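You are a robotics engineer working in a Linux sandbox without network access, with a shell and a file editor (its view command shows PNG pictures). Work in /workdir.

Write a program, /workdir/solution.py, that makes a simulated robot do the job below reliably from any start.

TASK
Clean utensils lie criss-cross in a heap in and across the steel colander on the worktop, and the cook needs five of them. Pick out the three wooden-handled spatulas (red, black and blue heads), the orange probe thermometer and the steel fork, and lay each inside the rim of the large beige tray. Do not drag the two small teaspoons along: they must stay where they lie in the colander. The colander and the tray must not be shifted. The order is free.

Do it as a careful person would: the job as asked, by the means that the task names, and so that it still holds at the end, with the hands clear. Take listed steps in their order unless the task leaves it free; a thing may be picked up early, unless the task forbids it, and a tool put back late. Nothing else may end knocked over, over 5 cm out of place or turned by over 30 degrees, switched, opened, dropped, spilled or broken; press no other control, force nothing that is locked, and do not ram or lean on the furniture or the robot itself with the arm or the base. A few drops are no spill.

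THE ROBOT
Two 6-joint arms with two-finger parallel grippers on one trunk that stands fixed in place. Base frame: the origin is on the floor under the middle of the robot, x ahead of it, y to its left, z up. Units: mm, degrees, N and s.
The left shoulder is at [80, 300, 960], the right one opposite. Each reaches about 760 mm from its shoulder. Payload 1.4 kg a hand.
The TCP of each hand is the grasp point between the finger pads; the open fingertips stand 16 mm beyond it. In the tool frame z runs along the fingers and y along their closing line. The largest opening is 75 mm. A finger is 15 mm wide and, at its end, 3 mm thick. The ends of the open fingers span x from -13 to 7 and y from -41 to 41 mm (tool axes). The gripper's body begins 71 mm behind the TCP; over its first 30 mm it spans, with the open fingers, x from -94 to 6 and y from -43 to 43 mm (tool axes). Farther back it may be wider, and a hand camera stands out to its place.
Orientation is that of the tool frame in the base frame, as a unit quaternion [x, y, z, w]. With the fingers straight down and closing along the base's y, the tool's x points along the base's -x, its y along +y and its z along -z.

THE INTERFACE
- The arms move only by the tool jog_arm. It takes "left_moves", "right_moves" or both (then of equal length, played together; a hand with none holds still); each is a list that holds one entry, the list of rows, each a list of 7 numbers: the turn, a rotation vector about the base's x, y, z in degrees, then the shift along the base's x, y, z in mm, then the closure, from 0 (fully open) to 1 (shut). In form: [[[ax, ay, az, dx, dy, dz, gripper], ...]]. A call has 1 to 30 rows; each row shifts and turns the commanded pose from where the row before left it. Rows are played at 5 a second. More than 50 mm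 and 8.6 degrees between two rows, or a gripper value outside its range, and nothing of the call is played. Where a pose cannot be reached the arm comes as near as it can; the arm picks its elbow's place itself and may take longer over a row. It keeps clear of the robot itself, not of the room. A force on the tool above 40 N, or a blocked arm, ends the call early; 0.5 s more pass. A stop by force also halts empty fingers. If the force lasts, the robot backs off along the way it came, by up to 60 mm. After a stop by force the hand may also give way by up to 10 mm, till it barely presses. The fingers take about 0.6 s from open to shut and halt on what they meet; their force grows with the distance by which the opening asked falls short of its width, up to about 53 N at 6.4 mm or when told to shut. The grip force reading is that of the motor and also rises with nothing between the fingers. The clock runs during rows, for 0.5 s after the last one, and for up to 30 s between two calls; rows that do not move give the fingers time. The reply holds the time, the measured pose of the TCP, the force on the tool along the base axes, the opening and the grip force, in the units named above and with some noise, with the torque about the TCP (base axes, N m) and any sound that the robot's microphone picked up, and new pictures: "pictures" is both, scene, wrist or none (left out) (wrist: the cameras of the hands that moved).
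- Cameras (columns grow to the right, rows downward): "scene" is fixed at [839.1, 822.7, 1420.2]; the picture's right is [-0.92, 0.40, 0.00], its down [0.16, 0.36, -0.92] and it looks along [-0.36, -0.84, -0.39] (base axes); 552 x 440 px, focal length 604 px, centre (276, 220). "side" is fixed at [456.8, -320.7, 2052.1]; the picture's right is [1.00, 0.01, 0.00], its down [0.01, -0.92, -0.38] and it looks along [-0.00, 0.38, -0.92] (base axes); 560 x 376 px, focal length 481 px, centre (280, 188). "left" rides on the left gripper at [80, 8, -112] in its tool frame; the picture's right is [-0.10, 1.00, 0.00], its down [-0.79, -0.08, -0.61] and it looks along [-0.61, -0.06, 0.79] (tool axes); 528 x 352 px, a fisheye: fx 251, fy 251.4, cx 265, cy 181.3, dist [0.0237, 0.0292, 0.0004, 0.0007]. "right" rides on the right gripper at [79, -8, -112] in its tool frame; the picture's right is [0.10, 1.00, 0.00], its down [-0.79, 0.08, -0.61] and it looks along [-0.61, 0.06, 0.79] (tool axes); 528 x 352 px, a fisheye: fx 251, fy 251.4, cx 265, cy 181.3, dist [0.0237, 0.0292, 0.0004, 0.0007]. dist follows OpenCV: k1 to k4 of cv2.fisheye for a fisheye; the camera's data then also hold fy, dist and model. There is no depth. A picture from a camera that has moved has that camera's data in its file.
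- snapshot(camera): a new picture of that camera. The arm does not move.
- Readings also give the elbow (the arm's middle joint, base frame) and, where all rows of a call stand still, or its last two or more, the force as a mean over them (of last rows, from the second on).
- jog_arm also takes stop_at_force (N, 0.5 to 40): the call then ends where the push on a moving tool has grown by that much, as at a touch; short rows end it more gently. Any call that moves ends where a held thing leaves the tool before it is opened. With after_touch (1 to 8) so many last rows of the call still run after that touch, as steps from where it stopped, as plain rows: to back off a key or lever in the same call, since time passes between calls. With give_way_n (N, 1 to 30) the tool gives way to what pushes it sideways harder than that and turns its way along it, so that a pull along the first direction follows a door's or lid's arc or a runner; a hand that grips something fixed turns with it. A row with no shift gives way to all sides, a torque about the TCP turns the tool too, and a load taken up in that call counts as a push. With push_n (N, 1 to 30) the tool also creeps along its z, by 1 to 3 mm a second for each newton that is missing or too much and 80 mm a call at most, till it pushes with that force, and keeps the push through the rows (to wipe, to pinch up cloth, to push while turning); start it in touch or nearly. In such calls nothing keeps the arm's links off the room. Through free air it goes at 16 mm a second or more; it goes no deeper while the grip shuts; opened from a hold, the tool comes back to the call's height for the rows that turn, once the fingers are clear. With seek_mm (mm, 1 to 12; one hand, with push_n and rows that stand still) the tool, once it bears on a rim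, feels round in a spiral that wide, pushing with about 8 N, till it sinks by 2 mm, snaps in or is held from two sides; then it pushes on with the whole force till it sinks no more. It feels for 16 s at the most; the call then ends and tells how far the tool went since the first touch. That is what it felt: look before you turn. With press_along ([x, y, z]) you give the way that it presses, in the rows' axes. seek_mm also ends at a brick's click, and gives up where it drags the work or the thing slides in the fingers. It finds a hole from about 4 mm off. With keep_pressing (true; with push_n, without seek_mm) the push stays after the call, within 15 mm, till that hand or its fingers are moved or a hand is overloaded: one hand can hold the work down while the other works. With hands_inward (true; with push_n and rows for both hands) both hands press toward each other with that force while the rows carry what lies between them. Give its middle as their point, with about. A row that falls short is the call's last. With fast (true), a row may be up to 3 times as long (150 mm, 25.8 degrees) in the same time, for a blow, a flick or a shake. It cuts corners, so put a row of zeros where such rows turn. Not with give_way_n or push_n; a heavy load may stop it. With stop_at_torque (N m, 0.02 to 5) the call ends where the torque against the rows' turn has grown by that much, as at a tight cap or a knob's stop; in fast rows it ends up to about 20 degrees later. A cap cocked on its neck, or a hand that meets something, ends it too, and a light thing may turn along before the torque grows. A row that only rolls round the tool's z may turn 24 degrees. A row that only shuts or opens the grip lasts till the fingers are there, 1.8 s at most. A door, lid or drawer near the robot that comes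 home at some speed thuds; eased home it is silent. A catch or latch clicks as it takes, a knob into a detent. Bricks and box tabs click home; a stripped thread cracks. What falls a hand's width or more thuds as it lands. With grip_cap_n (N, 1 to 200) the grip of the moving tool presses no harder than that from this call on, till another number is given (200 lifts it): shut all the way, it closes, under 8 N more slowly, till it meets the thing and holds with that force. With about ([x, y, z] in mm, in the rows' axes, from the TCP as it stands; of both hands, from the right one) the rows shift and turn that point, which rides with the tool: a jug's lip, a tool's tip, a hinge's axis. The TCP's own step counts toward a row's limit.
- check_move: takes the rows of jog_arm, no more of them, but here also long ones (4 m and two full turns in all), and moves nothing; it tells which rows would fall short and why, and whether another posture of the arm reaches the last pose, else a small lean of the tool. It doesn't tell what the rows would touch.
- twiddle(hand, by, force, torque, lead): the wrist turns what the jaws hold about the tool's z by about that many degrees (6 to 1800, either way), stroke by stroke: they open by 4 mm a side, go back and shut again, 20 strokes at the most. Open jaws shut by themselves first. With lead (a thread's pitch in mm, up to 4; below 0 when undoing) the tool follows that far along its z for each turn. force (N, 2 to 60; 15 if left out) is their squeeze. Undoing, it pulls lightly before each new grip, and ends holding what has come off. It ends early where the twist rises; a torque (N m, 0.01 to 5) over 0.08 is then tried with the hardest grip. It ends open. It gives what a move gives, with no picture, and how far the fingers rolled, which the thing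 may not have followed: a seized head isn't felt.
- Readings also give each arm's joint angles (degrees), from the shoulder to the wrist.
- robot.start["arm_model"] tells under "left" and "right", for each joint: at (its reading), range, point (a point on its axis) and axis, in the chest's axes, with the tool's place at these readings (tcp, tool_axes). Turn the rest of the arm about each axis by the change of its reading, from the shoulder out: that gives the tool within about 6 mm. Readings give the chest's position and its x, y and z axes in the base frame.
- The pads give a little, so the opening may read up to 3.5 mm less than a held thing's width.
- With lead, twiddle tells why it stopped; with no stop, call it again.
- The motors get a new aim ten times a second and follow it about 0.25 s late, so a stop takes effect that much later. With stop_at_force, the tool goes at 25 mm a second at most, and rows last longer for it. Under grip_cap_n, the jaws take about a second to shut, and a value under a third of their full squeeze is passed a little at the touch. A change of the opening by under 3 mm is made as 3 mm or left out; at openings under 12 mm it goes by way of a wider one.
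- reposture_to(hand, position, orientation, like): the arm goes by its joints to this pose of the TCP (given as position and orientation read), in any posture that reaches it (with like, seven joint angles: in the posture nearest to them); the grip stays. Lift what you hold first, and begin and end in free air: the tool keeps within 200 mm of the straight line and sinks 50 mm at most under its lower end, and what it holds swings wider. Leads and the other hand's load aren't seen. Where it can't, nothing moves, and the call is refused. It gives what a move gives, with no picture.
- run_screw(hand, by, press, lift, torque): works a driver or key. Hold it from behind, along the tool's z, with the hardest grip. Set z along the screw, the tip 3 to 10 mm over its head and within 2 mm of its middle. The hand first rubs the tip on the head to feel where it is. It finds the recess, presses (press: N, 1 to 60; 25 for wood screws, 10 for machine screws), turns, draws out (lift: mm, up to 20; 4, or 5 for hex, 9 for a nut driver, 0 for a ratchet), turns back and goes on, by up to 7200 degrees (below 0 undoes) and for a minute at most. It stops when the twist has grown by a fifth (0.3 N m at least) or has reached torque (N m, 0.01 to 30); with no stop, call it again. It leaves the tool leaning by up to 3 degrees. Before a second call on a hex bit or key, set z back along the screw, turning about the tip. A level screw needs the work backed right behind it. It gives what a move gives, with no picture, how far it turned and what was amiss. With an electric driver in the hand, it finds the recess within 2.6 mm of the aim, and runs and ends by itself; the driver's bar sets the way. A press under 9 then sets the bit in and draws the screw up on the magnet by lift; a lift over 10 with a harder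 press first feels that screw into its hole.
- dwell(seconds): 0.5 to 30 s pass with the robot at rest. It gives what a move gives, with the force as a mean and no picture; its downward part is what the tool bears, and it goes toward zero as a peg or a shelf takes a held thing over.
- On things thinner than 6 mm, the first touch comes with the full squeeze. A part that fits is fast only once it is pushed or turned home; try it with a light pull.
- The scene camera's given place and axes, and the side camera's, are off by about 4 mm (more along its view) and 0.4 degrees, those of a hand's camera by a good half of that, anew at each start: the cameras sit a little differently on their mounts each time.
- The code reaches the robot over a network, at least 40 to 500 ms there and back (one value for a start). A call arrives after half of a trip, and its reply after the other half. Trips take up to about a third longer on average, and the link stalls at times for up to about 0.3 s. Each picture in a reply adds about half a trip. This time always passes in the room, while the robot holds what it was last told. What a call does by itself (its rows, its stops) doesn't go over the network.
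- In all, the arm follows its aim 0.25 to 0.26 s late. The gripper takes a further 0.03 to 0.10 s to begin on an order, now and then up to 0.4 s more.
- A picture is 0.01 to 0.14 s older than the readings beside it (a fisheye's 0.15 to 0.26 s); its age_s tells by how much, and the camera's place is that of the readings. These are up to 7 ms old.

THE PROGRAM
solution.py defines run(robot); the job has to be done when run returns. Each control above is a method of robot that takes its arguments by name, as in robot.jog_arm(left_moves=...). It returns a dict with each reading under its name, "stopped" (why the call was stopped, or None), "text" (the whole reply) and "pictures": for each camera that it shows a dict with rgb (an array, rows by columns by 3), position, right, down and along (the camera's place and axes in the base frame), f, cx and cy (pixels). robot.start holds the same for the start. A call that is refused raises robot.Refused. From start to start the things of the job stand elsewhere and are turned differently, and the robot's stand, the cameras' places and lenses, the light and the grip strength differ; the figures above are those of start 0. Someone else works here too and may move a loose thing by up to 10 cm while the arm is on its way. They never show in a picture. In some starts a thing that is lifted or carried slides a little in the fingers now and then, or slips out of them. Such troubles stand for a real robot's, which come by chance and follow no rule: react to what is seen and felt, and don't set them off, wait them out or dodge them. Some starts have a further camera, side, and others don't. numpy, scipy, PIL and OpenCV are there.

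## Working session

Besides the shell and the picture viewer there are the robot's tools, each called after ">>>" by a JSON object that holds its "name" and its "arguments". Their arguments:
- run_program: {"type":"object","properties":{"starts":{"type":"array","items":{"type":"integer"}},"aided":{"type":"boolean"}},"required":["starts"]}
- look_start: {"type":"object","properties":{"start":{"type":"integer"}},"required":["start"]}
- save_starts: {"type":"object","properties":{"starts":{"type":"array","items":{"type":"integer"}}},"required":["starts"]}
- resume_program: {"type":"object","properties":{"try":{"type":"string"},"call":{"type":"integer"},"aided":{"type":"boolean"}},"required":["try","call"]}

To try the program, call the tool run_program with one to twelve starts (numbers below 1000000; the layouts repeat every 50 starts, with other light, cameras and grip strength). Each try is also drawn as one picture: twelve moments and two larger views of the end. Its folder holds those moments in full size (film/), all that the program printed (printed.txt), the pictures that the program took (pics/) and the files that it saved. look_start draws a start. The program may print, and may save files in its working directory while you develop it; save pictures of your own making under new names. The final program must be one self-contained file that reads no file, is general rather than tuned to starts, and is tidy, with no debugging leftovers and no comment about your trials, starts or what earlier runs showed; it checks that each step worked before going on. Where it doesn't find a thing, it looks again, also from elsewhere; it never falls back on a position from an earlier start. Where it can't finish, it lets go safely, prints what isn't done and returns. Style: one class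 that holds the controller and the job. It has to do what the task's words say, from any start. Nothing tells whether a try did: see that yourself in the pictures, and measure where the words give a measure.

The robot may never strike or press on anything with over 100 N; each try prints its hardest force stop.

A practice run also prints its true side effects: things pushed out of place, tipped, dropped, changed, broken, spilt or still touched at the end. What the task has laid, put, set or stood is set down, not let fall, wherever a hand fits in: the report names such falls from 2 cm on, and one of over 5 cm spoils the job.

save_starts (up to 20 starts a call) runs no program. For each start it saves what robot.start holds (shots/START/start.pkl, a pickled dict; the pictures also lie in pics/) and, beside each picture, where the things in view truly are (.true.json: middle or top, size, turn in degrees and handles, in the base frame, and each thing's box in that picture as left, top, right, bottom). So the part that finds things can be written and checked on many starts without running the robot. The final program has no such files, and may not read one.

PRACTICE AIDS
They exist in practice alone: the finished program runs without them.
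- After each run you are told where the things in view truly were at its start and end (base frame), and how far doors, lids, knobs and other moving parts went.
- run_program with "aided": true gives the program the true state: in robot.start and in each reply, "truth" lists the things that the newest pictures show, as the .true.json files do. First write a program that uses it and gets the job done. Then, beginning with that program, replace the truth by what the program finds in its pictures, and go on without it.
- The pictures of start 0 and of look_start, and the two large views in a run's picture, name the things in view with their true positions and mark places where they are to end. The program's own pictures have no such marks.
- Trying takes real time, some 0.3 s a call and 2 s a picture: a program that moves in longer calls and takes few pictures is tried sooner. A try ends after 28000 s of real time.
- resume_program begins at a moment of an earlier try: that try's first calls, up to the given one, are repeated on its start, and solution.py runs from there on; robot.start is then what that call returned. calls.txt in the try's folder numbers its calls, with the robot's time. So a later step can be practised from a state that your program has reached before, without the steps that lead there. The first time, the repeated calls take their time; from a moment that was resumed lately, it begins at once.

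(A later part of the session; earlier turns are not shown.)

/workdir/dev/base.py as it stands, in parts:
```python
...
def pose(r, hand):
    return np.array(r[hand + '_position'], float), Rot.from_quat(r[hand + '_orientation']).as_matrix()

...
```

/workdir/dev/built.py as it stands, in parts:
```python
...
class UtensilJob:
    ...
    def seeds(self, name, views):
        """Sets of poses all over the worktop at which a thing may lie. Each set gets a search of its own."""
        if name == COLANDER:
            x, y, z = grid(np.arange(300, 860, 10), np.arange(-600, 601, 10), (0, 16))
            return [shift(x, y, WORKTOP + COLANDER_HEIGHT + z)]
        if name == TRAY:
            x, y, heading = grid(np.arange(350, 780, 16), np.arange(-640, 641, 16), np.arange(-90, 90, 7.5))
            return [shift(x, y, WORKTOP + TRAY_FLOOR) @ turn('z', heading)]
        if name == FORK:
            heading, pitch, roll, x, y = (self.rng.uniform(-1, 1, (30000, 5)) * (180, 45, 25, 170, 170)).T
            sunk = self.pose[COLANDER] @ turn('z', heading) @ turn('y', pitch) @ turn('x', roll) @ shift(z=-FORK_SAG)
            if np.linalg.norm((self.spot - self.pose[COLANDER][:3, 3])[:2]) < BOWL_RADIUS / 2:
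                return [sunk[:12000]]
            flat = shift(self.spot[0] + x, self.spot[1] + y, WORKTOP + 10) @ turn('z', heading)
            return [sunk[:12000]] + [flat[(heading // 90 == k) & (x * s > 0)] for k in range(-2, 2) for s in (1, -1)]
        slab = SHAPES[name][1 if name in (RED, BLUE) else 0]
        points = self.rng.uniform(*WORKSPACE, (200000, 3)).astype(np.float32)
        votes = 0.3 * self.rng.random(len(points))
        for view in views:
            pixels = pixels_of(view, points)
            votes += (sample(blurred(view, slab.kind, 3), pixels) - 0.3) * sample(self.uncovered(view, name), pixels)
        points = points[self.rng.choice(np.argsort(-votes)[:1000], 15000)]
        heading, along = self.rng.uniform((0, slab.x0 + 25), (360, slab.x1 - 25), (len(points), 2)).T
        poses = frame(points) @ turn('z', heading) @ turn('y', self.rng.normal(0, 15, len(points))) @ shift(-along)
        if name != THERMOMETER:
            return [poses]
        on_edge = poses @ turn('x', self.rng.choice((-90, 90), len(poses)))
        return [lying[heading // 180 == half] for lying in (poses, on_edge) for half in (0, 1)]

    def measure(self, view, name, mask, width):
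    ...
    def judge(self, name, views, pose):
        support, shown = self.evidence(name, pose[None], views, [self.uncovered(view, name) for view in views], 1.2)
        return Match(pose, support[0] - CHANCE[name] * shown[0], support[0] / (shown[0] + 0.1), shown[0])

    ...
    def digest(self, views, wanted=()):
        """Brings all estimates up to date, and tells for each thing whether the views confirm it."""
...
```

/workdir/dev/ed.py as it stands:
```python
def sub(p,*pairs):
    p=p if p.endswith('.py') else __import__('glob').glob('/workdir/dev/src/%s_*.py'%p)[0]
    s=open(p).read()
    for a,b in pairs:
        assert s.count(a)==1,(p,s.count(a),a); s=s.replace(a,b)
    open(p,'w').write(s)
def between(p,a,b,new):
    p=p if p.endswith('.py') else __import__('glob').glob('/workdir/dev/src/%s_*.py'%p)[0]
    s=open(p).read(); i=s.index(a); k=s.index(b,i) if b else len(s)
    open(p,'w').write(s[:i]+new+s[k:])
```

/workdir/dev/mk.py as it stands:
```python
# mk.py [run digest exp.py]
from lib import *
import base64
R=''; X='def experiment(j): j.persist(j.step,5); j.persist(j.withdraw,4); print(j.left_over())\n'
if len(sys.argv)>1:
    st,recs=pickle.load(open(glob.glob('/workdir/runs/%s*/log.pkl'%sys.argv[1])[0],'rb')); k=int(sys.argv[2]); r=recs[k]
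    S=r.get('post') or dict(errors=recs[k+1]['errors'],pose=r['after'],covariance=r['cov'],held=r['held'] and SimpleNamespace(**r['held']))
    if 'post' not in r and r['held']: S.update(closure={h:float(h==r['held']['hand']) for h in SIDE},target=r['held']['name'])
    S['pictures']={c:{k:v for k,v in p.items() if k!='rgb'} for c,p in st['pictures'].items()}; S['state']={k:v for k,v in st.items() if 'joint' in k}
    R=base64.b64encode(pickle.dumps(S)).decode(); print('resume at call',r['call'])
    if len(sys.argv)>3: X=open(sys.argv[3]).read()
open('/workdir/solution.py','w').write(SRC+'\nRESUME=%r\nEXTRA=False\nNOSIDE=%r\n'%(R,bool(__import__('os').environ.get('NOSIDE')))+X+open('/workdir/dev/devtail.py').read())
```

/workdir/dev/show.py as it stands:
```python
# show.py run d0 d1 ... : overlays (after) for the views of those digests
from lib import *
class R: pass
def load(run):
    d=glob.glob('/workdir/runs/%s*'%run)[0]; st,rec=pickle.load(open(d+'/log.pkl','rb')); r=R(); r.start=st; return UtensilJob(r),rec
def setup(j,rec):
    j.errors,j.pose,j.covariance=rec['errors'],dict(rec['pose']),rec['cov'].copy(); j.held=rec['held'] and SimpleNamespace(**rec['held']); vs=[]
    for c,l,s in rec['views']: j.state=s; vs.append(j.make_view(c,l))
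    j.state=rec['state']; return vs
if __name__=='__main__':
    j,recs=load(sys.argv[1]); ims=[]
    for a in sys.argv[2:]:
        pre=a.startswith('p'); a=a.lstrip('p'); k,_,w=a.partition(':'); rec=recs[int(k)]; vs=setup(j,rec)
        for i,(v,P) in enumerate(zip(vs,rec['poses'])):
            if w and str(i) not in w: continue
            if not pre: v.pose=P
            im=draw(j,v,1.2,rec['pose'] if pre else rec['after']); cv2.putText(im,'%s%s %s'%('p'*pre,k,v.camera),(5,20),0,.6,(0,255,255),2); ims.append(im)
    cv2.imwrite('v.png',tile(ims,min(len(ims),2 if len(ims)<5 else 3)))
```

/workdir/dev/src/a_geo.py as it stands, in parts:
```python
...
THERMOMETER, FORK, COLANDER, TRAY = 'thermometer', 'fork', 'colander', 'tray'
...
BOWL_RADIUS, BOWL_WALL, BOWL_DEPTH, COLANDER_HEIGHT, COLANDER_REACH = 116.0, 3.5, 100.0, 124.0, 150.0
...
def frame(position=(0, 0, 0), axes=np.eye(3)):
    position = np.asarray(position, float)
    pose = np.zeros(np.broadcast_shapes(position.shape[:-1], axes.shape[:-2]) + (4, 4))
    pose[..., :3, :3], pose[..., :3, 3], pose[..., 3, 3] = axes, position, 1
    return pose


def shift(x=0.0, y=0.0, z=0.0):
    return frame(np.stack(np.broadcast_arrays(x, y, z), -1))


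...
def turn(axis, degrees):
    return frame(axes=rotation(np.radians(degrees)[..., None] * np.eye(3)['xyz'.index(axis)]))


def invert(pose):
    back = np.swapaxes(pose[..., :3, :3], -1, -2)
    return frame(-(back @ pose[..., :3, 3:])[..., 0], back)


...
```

>>> {"name": "resume_program", "arguments": {"try": "025_start343", "call": 270}}

```text
start 343: the program ran to its end; ended at 982 s after 256 calls; force stops 0; side effects: none; picture: runs/026_start343/film.png
truly, at the start (base frame, mm): silicone spatula middle [614.0, 159.0, 1085.0], turned 40.0 degrees; serving tray middle [655.0, -188.0, 924.0], turned 0.0 degrees; turner middle [619.0, 157.0, 1072.0], turned 130.0 degrees; dough scraper middle [615.0, 155.0, 1063.0], turned 80.0 degrees; probe thermometer middle [618.0, 161.0, 1048.0], turned 40.0 degrees; fork middle [596.0, 173.0, 996.0], turned 142.0 degrees; dishwasher power button middle [532.0, -366.0, 771.0], slid to -0.0 (shut 0.0, open 2.0); dishwasher program dial middle [523.0, -425.0, 777.0], turned to 0.0 degrees (shut 0.0, open 240.0); washing machine program dial middle [581.0, 152.0, 776.0], turned to -0.0 degrees (shut 0.0, open 315.0); colander middle [616.0, 160.0, 988.0], turned 0.0 degrees; thermometer button middle [546.0, 101.0, 1059.0], slid to -0.0 (shut 0.0, open 4.0); teaspoon middle [618.0, 161.0, 953.0], turned 20.0 degrees; granite board middle [656.0, 228.0, 918.0], turned 0.0 degrees; washing machine start button middle [589.0, -106.0, 760.0], slid to -0.0 (shut 0.0, open 2.0); washing machine soap drawer middle [672.0, 330.0, 770.0], slid to 0.0 (shut 0.0, open 200.0); teaspoon middle [706.0, 160.0, 930.0], turned 110.0 degrees
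truly, at the end (base frame, mm): silicone spatula middle [655.0, -269.0, 919.0], turned 0.0 degrees; serving tray middle [655.0, -188.0, 924.0], turned 0.0 degrees; turner middle [655.0, -189.0, 919.0], turned 0.0 degrees; dough scraper middle [652.0, -113.0, 919.0], turned 0.0 degrees; probe thermometer middle [613.0, -154.0, 923.0], turned 1.0 degrees; fork middle [615.0, -227.0, 916.0], turned 0.0 degrees
truly, parts that move: dishwasher power button slides from 0 (shut) to 2 (open) mm: -0 at the start, -0 to -0 on the way, -0 at the end; dishwasher program dial turns from 0 (shut) to 240 (open) degrees: 0 at the start, 0 to 0 on the way, 0 at the end; washing machine program dial turns from 0 (shut) to 315 (open) degrees: -0 at the start, -0 to -0 on the way, -0 at the end; thermometer button slides from 0 (shut) to 4 (open) mm: -0 at the start, -0 to -0 on the way, -0 at the end; washing machine start button slides from 0 (shut) to 2 (open) mm: -0 at the start, -0 to -0 on the way, -0 at the end; washing machine soap drawer slides from 0 (shut) to 200 (open) mm: 0 at the start, 0 to 0 on the way, 0 at the end; washing machine power button slides from 0 (shut) to 2 (open) mm: -0 at the start, -0 to -0 on the way, -0 at the end
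Setback: the thermometer is not where it was
Setback: the thermometer is not where it was
[]
```

```bash
cd /workdir/dev; cut -c1-220 /workdir/runs/026_start343/log.txt | head -60
```

```text
[10 66] D0 llss  col0.72/2.9 tra0.75/1.0 red0.76/0.6 blu0.78/1.2 bla0.79/1.0 the>NEW0.48()  
[10 73] TAKE thermometer left w 3.6 cost 12.3 u53 lean-48 roll-13 skew-0 off[ 0.3 -1.2] 
[11 101]   gap left 23.6 -> 23.8 0.0
[19 149] D1 lss  col0.70/2.1 tra0.74/1.2 red0.78/1.2 blu0.75/1.1 bla0.80/1.2 the0.22/2.3!!  
[19 149] TROUBLE thermometer the thermometer is not where it was
[22 170]   gap left 75.0 -> 74.8 0.1
[30 202] D2 llss  col0.72/3.0 tra0.69/2.3 red0.71/2.5 blu0.76/1.9 bla0.76/2.3 the>NEW0.42()  
[30 205] TAKE thermometer left w 3.6 cost 18.2 u30 lean-30 roll55 skew0 off[ 0.4 -0.3] 
[31 224]   gap left 23.6 -> 24.0 0.1
[37 245] D3 lss  col0.67/2.0 tra0.76/1.6 red0.76/1.0 blu0.75/1.1 bla0.80/1.2 the0.23/1.5!!  
[37 245] TROUBLE thermometer the thermometer is not where it was
[41 280]   gap left 75.0 -> 74.8 0.0
[50 324] D4 llss  col0.73/2.8 tra0.71/1.6 red0.69/1.9 blu0.75/1.0 bla0.78/1.4 the>NEW0.73()  
[50 328] TAKE thermometer left w 3.6 cost 47.9 u49 lean28 roll-30 skew0 off[-0.4 -0.6] 
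[51 345]   gap left 23.6 -> 23.5 0.0
[58 379] D5 lss  col0.53/1.7 tra0.79/1.1 red0.79/0.8 blu0.75/1.1 bla0.81/1.2 the0.72/2.1  
[64 396] D6 lss  col0.58/1.6 tra0.78/0.9 red0.78/0.8 blu0.75/1.1 bla0.81/1.2 the0.69/1.8  
[70 414]   settle 6 [0.5 0.  1.2] [-0.1 -0.4 -0. ] F [-3.6, 1.4, -1.2]
[71 419]   gap left 0 -> 3.1 51.8
[76 436] D7 lss  col0.63/1.6 tra0.78/0.9 red0.79/0.9 blu0.75/1.1 bla0.81/1.2 pre the0.67/1.9  | u49 lean27 roll-34 skew-0 off[-0.8 -1.6]
[81 476] D8 lss  col0.74/1.7 tra0.73/1.2 red0.79/1.4 blu0.73/0.9 bla0.80/1.2 pre the0.78/1.1  | u48 lean28 roll-29 skew-0 off[-0.7 -1.7]
[81 476] TAKE thermometer right w 3.6 cost 48.5 u80 lean-30 roll15 skew0 off[ 0.2 -0.8] [-113.   31.  199.]
[82 483]   gap right 23.6 -> 24.2 0.0
[88 510] D9 rss  col0.75/1.7 tra0.75/1.4 red0.79/1.4 blu0.73/0.9 bla0.80/1.2 the0.84/1.0  | u49 lean27 roll-29 skew-0 off[-1.1 -1.9]
[94 532] D10 rss  col0.75/1.7 tra0.75/1.5 red0.79/1.4 blu0.73/0.9 bla0.80/1.2 the0.84/1.0  | u48 lean27 roll-28 skew-0 off[-1.3 -2.3]
[97 545]   settle 3 [-0.4 -0.4  0.6] [ 0.2  0.2 -0. ] F [-0.6, -0.5, 0.8]
[98 550]   gap right 0 -> 3.1 51.9
[99 555]   gap left 20.1 -> 20.0 0.2
[105 596] D11 rss  col0.75/1.7 tra0.77/1.7 red0.81/1.6 blu0.73/0.9 bla0.80/1.2 pre the0.88/1.8  | u79 lean-30 roll15 skew0 off[ 0.4 -1.1]
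[110 635] D12 rss  col0.74/2.0 tra0.78/1.9 red0.84/1.9 blu0.82/2.0 bla0.87/2.0 pre the0.73/2.1  | u80 lean-30 roll15 skew0 off[-0.3 -0.7]
[110 635] TAKE thermometer left w 33 cost 19.5 u-69 lean50 roll0 skew0 off[ 0.  -0.6] [-132.   95.  189.]
[111 642]   gap left 53 -> 53.0 0.2
[117 677] D13 lss  col0.73/1.7 tra0.75/1.9 red0.77/2.2 blu0.80/1.5 bla0.83/2.0 the0.72/2.5  | u80 lean-30 roll15 skew0 off[-0.1 -0.5]
[123 697] D14 lss  col0.74/1.7 tra0.73/1.9 red0.77/2.1 blu0.80/1.7 bla0.84/2.0 the0.57/2.1  | u81 lean-30 roll15 skew0 off[-0.2 -0.4]
[128 718]   settle 5 [-0.3 -0.5  1.1] [-0.3 -0.2  0.1] F [-1.8, 0.8, -0.7]
[129 724]   gap left 0 -> 33.7 52.0
[130 729]   gap right 20.1 -> 20.0 0.1
[136 764] D15 lss  col0.74/1.7 tra0.74/2.1 red0.79/2.3 blu0.81/1.7 bla0.84/2.2 pre the0.48/1.6  | u-70 lean50 roll1 skew0 off[ 0.2 -1.3]
[141 796] D16 lss  col0.63/2.1 tra0.72/1.9 red0.75/2.0 blu0.76/1.6 bla0.80/1.8 pre SLIP[ 0.  0. -5.  0.  4. -0.] the0.44/1.1  | u-69 lean50 roll-3 skew-0 off[0.5 0.3]
[141 796] LAY cost 9.7 piv 0 h13 [-42.  40.   0.] -0
[143 810]   settle 2 [-1.2 -0.4 -0.2] [-0.1 -0.  -0.1] F [4.6, -6.5, 0.7]
[145 818]   settle 2 [ 0.2  1.2 -2.3] [0.2 0.3 0.2] F [1.3, -2.4, 1.0]
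[146 822]   gap left 41.4 -> 41.6 0.0
[152 867]   gap right 75.0 -> 75.0 0.0
[157 879] D17 rss  col0.74/1.7 tra0.75/1.8 red0.86/2.0 blu0.83/1.8 bla0.84/1.9 the0.84/1.7  
[160 910]   gap left 75.0 -> 74.6 0.1
[173 991] D18 lllss  col0.69/3.3 tra0.70/1.8 red0.72/1.5 blu0.74/1.4 bla0.78/1.5 the0.76/1.5 for>NEW0.71()  
[173 998] TAKE fork left w 24 cost 10.0 u44 lean-66 roll0 skew0 off[-0.  -1.3] 
[174 1029]   gap left 44 -> 43.6 0.0
[181 1063] D19 lss  col0.65/2.1 tra0.77/1.5 red0.78/1.0 blu0.78/1.2 bla0.78/1.0 the0.69/1.2 for0.50/0.8  
[187 1082] D20 lss  col0.63/2.0 tra0.74/1.5 red0.72/1.1 blu0.69/1.2 bla0.79/1.0 the0.69/1.2 for0.39/0.6  
[191 1097]   settle 4 [-0.3  0.1  0.1] [-0.   0.   0.1] F [1.3, -0.2, 0.9]
[192 1102]   gap left 0 -> 23.1 51.6
[197 1130] D21 lss  col0.62/2.1 tra0.70/1.5 red0.77/1.0 blu0.69/1.1 bla0.79/1.0 the0.73/1.3 pre for0.41/1.0  | u43 lean-64 roll-4 skew0 off[ 0.1 -2.4]
[203 1189] D22 lss  col0.76/1.7 tra0.77/1.5 red0.80/1.5 blu0.75/1.1 bla0.79/1.0 the0.77/1.1 pre for0.51/1.0  | u43 lean-64 roll-7 skew1 off[ 0.3 -3.1]
[203 1189] TAKE fork right w 10 cost 11.1 u-33 lean30 roll0 skew0 off[ 0.  -0.9] [-170.  -10.  182.]
[204 1197]   gap right 30 -> 29.5 0.0
[210 1228] D23 rss  col0.73/2.2 tra0.77/1.7 red0.79/1.4 blu0.78/1.6 bla0.83/1.4 the0.85/1.8 for0.51/0.8  | u42 lean-63 roll-7 skew1 off[ 0.4 -3.2]
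[216 1249] D24 rss  col0.70/2.2 tra0.78/1.7 red0.80/1.4 blu0.79/1.7 bla0.83/1.4 the0.87/1.7 for0.47/0.7  | u42 lean-64 roll-8 skew1 off[ 0.7 -3.1]
[219 1261]   settle 3 [-0.3 -0.3 -0.7] [ 0.   0.3 -0.2] F [-1.8, -0.9, 0.3]
```

View /workdir/runs/026_start343/film.png

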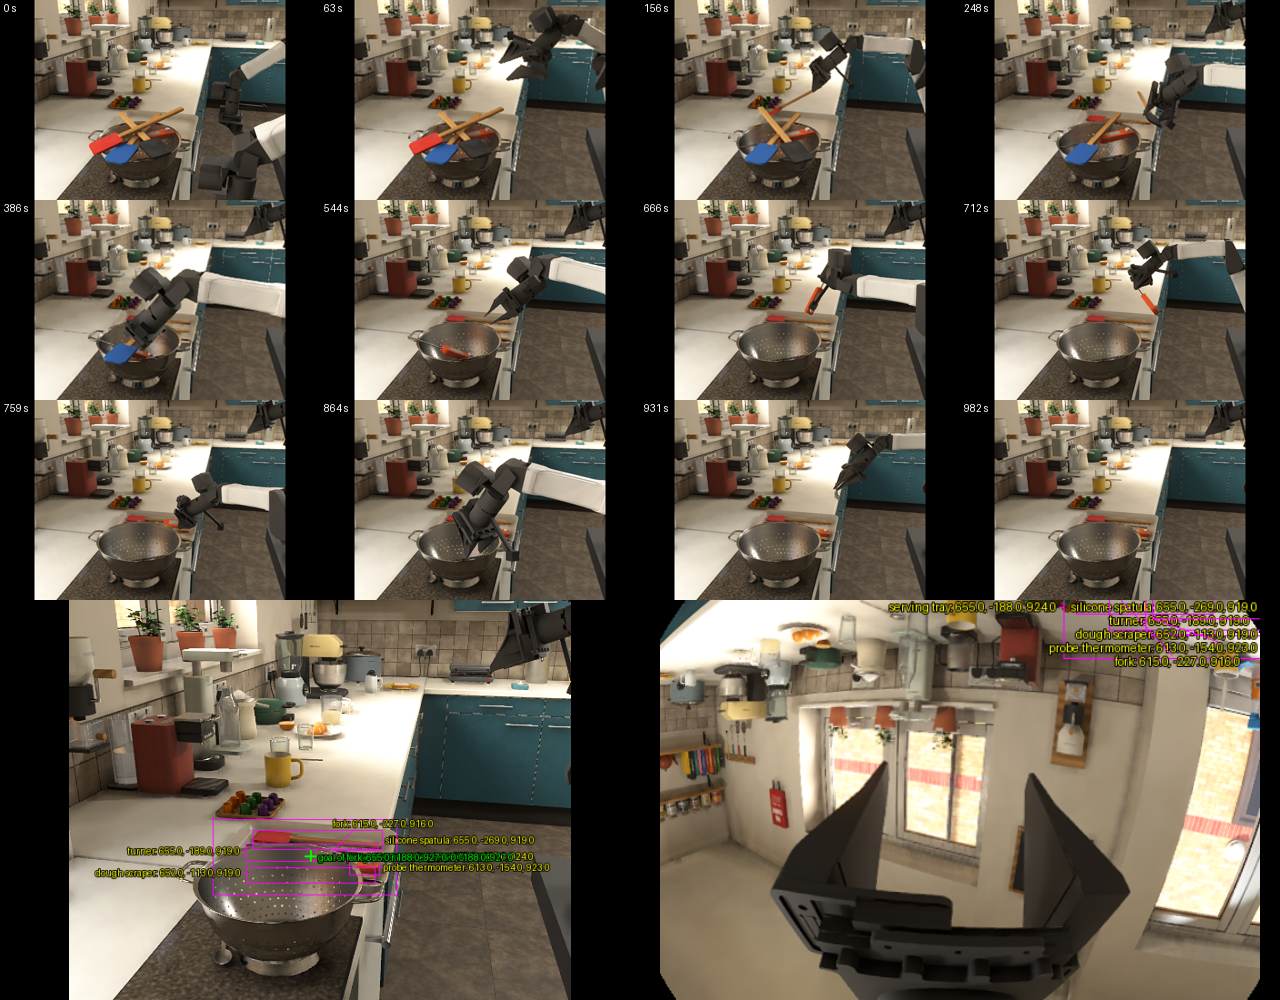

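```bash
cd /workdir/dev; timeout 200 python show.py 026_start343 0:012 2:012
```

```text
(no output)
```

View /workdir/dev/v.png

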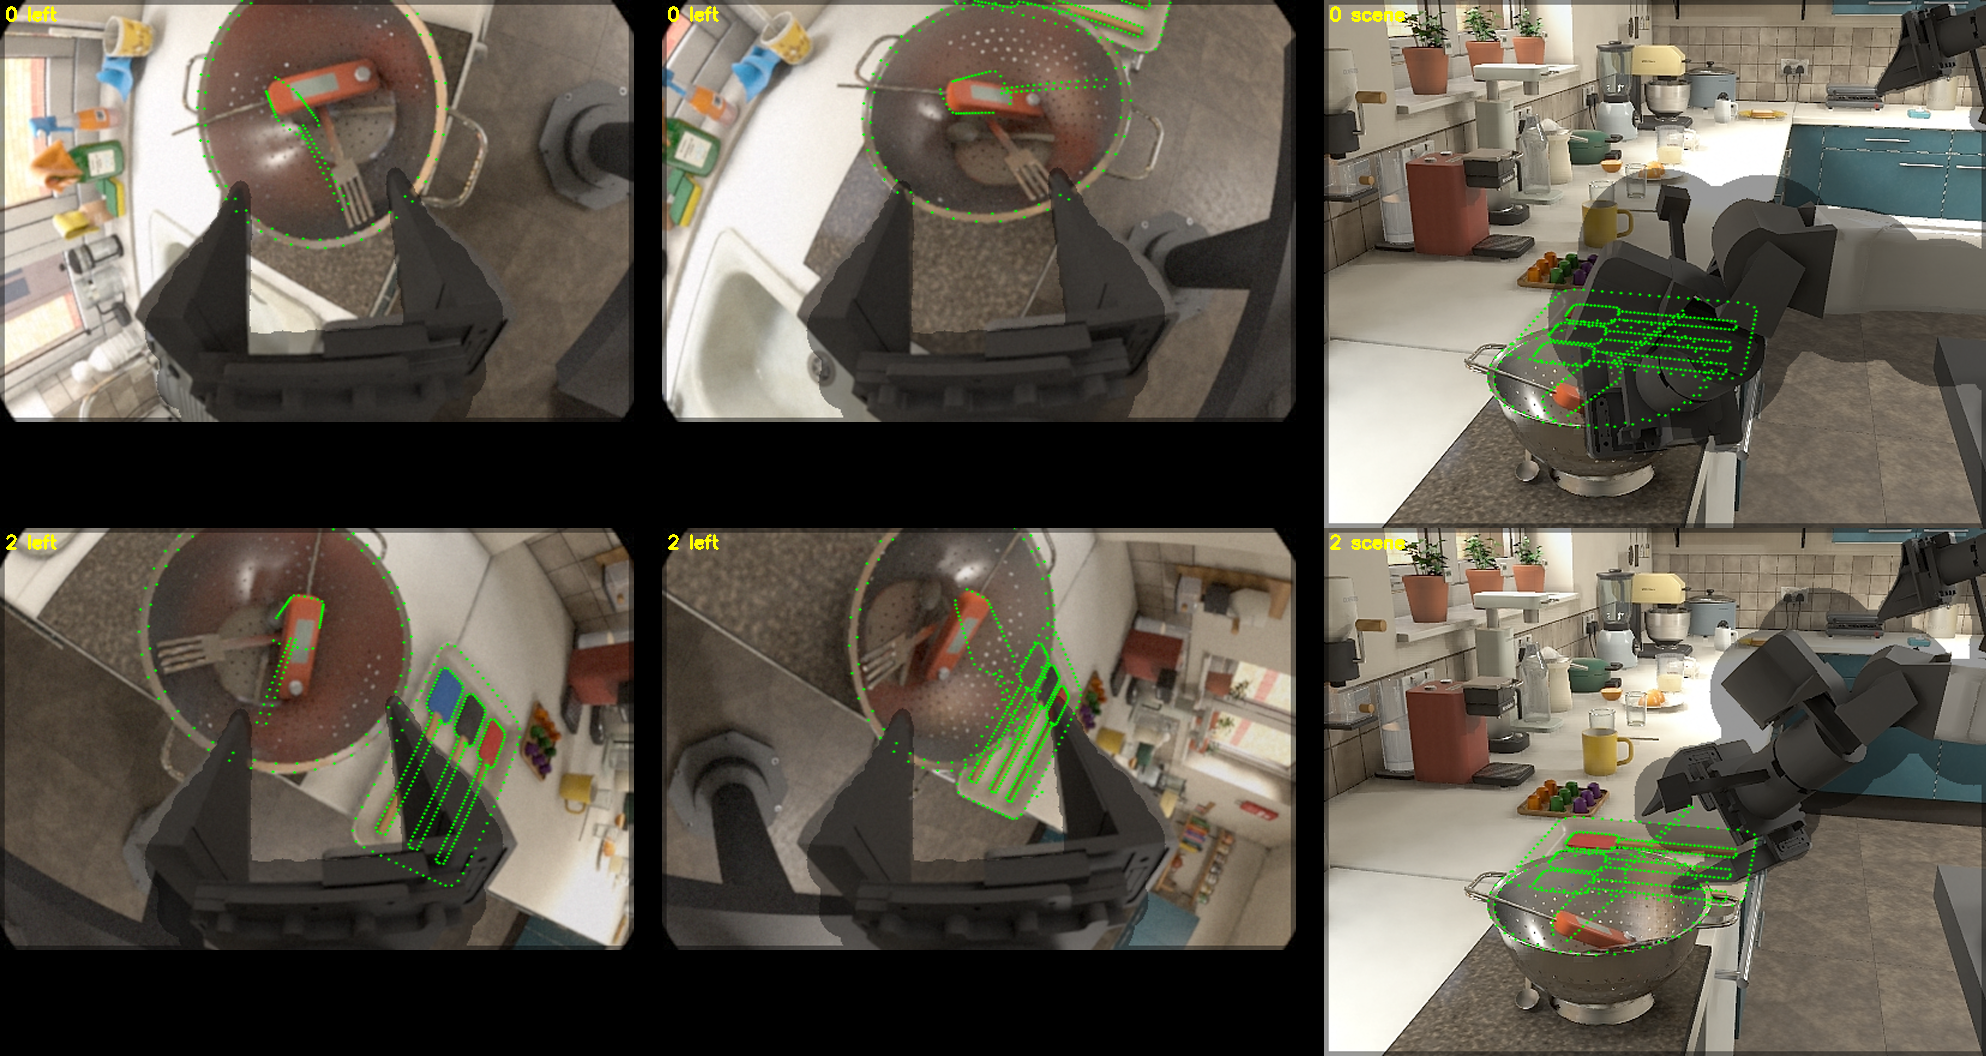

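```bash
cd /workdir/dev; cat > p8.py <<'EOF'
from ed import *
sub('c',("""        return [lying[heading // 180 == half] for lying in (poses, on_edge) for half in (0, 1)]
""","""        skew, pitch, along, roll = self.rng.normal((0, -30, 82, 0), (12, 3, 8, 25), (len(points), 4)).T
        probe_on_rim = (self.pose[COLANDER] @ turn('z', heading) @ shift(BOWL_RADIUS, 0, 4) @ turn('z', skew)
                        @ turn('y', pitch) @ shift(-along) @ turn('x', roll))
        return [lying[heading // 180 == half] for lying in (poses, on_edge) for half in (0, 1)] + [probe_on_rim[:6000]]
"""))
EOF
python p8.py; cat > x10.py <<'EOF'
from show import *
def desc(P):
    if THERMOMETER not in P: return 'none'
    L=invert(frame(P[COLANDER][:3,3]))@P[THERMOMETER]
    return 'xy%.0f z%.0f p%.0f r%.0f'%(np.hypot(*L[:2,3]),L[2,3],np.degrees(np.arcsin(L[2,0])),np.degrees(np.arcsin(L[2,1])))
for a in sys.argv[1:]:
    run,ks=a.split(':'); j,recs=load(run)
    for k in map(int,ks.split(',')):
        out=[]
        for _ in range(3):
            rec=recs[k]; vs=setup(j,rec); j.pose.pop(THERMOMETER,None); j.spot=rec['after'][COLANDER][:3,3]; j.digest(vs,[THERMOMETER]); out.append(desc(j.pose)+(' q%.2f'%j.judge(THERMOMETER,vs,j.pose[THERMOMETER]).quality if THERMOMETER in j.pose else ''))
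        print(run,k,' | '.join(out),'(was %s)'%desc(rec['after']),flush=True)
EOF
(timeout 570 python x10.py 026_start343:0,2,4 025_start343:2,29 025_start333:2,24 019_start311:2,24,27,30 > o1.txt 2>&1 &
timeout 570 python x10.py 020_start340:2,8,18,24 019_start347:2,8,18,24 019_start332:2,24 020_start336:2 > o2.txt 2>&1; wait); cat o1.txt o2.txt
```

```text
026_start343 0 xy53 z-36 p31 r3 q0.82 | xy53 z-36 p31 r3 q0.82 | xy53 z-36 p31 r3 q0.82 (was xy19 z10 p43 r-45)
026_start343 2 xy53 z-36 p31 r4 q0.74 | xy53 z-36 p31 r4 q0.74 | xy53 z-36 p31 r4 q0.74 (was xy23 z27 p47 r17)
026_start343 4 xy53 z-36 p31 r4 q0.73 | xy53 z-36 p31 r4 q0.73 | xy53 z-36 p31 r4 q0.73 (was xy53 z-36 p31 r4)
025_start343 2 xy4 z-3 p0 r0 q0.93 | xy4 z-3 p0 r0 q0.93 | xy4 z-3 p0 r0 q0.93 (was xy4 z-30 p-18 r6)
025_start343 29 xy53 z-37 p31 r3 q0.79 | xy53 z-37 p31 r3 q0.79 | xy53 z-37 p31 r3 q0.79 (was xy53 z-37 p31 r3)
025_start333 2 xy3 z-2 p0 r0 q0.81 | xy3 z-2 p0 r0 q0.81 | xy3 z-2 p0 r0 q0.81 (was xy3 z-2 p-0 r5)
025_start333 24 xy44 z-37 p30 r22 q0.83 | xy44 z-37 p30 r22 q0.83 | xy44 z-37 p30 r22 q0.83 (was xy44 z-37 p30 r21)
019_start311 2 xy3 z-3 p0 r0 q0.85 | xy3 z-3 p0 r0 q0.85 | xy3 z-3 p0 r0 q0.85 (was xy4 z-6 p-1 r8)
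019_start311 24 xy53 z-34 p30 r59 q0.71 | xy53 z-34 p30 r59 q0.71 | xy53 z-34 p30 r59 q0.71 (was xy71 z-72 p-14 r-8)
019_start311 27 xy54 z-34 p30 r-60 q0.67 | xy54 z-34 p30 r-60 q0.67 | xy54 z-34 p30 r-60 q0.67 (was xy71 z-69 p-14 r7)
019_start311 30 xy54 z-35 p30 r57 q0.76 | xy54 z-35 p31 r57 q0.75 | xy50 z-31 p37 r51 q0.72 (was xy52 z-33 p28 r-10)
020_start340 2 xy37 z-41 p27 r24 q0.61 | xy36 z-42 p29 r52 q0.58 | xy36 z-40 p27 r24 q0.62 (was xy36 z-41 p27 r-20)
020_start340 8 xy36 z-40 p29 r27 q0.55 | xy36 z-40 p29 r26 q0.55 | xy36 z-40 p29 r26 q0.55 (was xy35 z-39 p28 r-21)
020_start340 18 xy35 z-38 p29 r27 q0.65 | xy35 z-38 p29 r27 q0.65 | xy35 z-39 p29 r26 q0.65 (was xy35 z-38 p28 r-23)
020_start340 24 xy35 z-38 p29 r25 q0.73 | xy35 z-38 p29 r25 q0.73 | xy35 z-38 p29 r24 q0.73 (was xy36 z-38 p29 r22)
019_start347 2 xy43 z-39 p27 r1 q0.76 | xy42 z-39 p29 r10 q0.77 | xy44 z-45 p26 r58 q0.69 (was none)
019_start347 8 xy42 z-38 p29 r-1 q0.70 | xy42 z-38 p29 r-1 q0.70 | xy42 z-38 p29 r1 q0.71 (was xy45 z-45 p10 r22)
019_start347 18 xy42 z-38 p29 r-0 q0.74 | xy42 z-38 p29 r4 q0.74 | xy42 z-38 p29 r2 q0.75 (was xy47 z-45 p10 r26)
019_start347 24 xy42 z-38 p29 r13 q0.84 | xy42 z-38 p29 r13 q0.84 | xy42 z-38 p29 r13 q0.84 (was xy47 z-47 p22 r-11)
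019_start332 2 xy3 z-3 p0 r-0 q0.91 | xy3 z-3 p0 r-0 q0.91 | xy3 z-3 p0 r-0 q0.91 (was xy107 z-15 p-24 r7)
019_start332 24 xy47 z-37 p31 r19 q0.85 | xy47 z-37 p31 r19 q0.85 | xy47 z-37 p31 r19 q0.84 (was xy47 z-37 p31 r19)
020_start336 2 xy4 z-3 p0 r0 q0.89 | xy4 z-3 p0 r0 q0.89 | xy4 z-3 p0 r0 q0.89 (was xy92 z31 p25 r-0)
```

```bash
cd /workdir/dev; awk 'length>120' src/*.py; rm -rf src_027; cp -r src src_027; python mk.py
```

```text
(no output)
```

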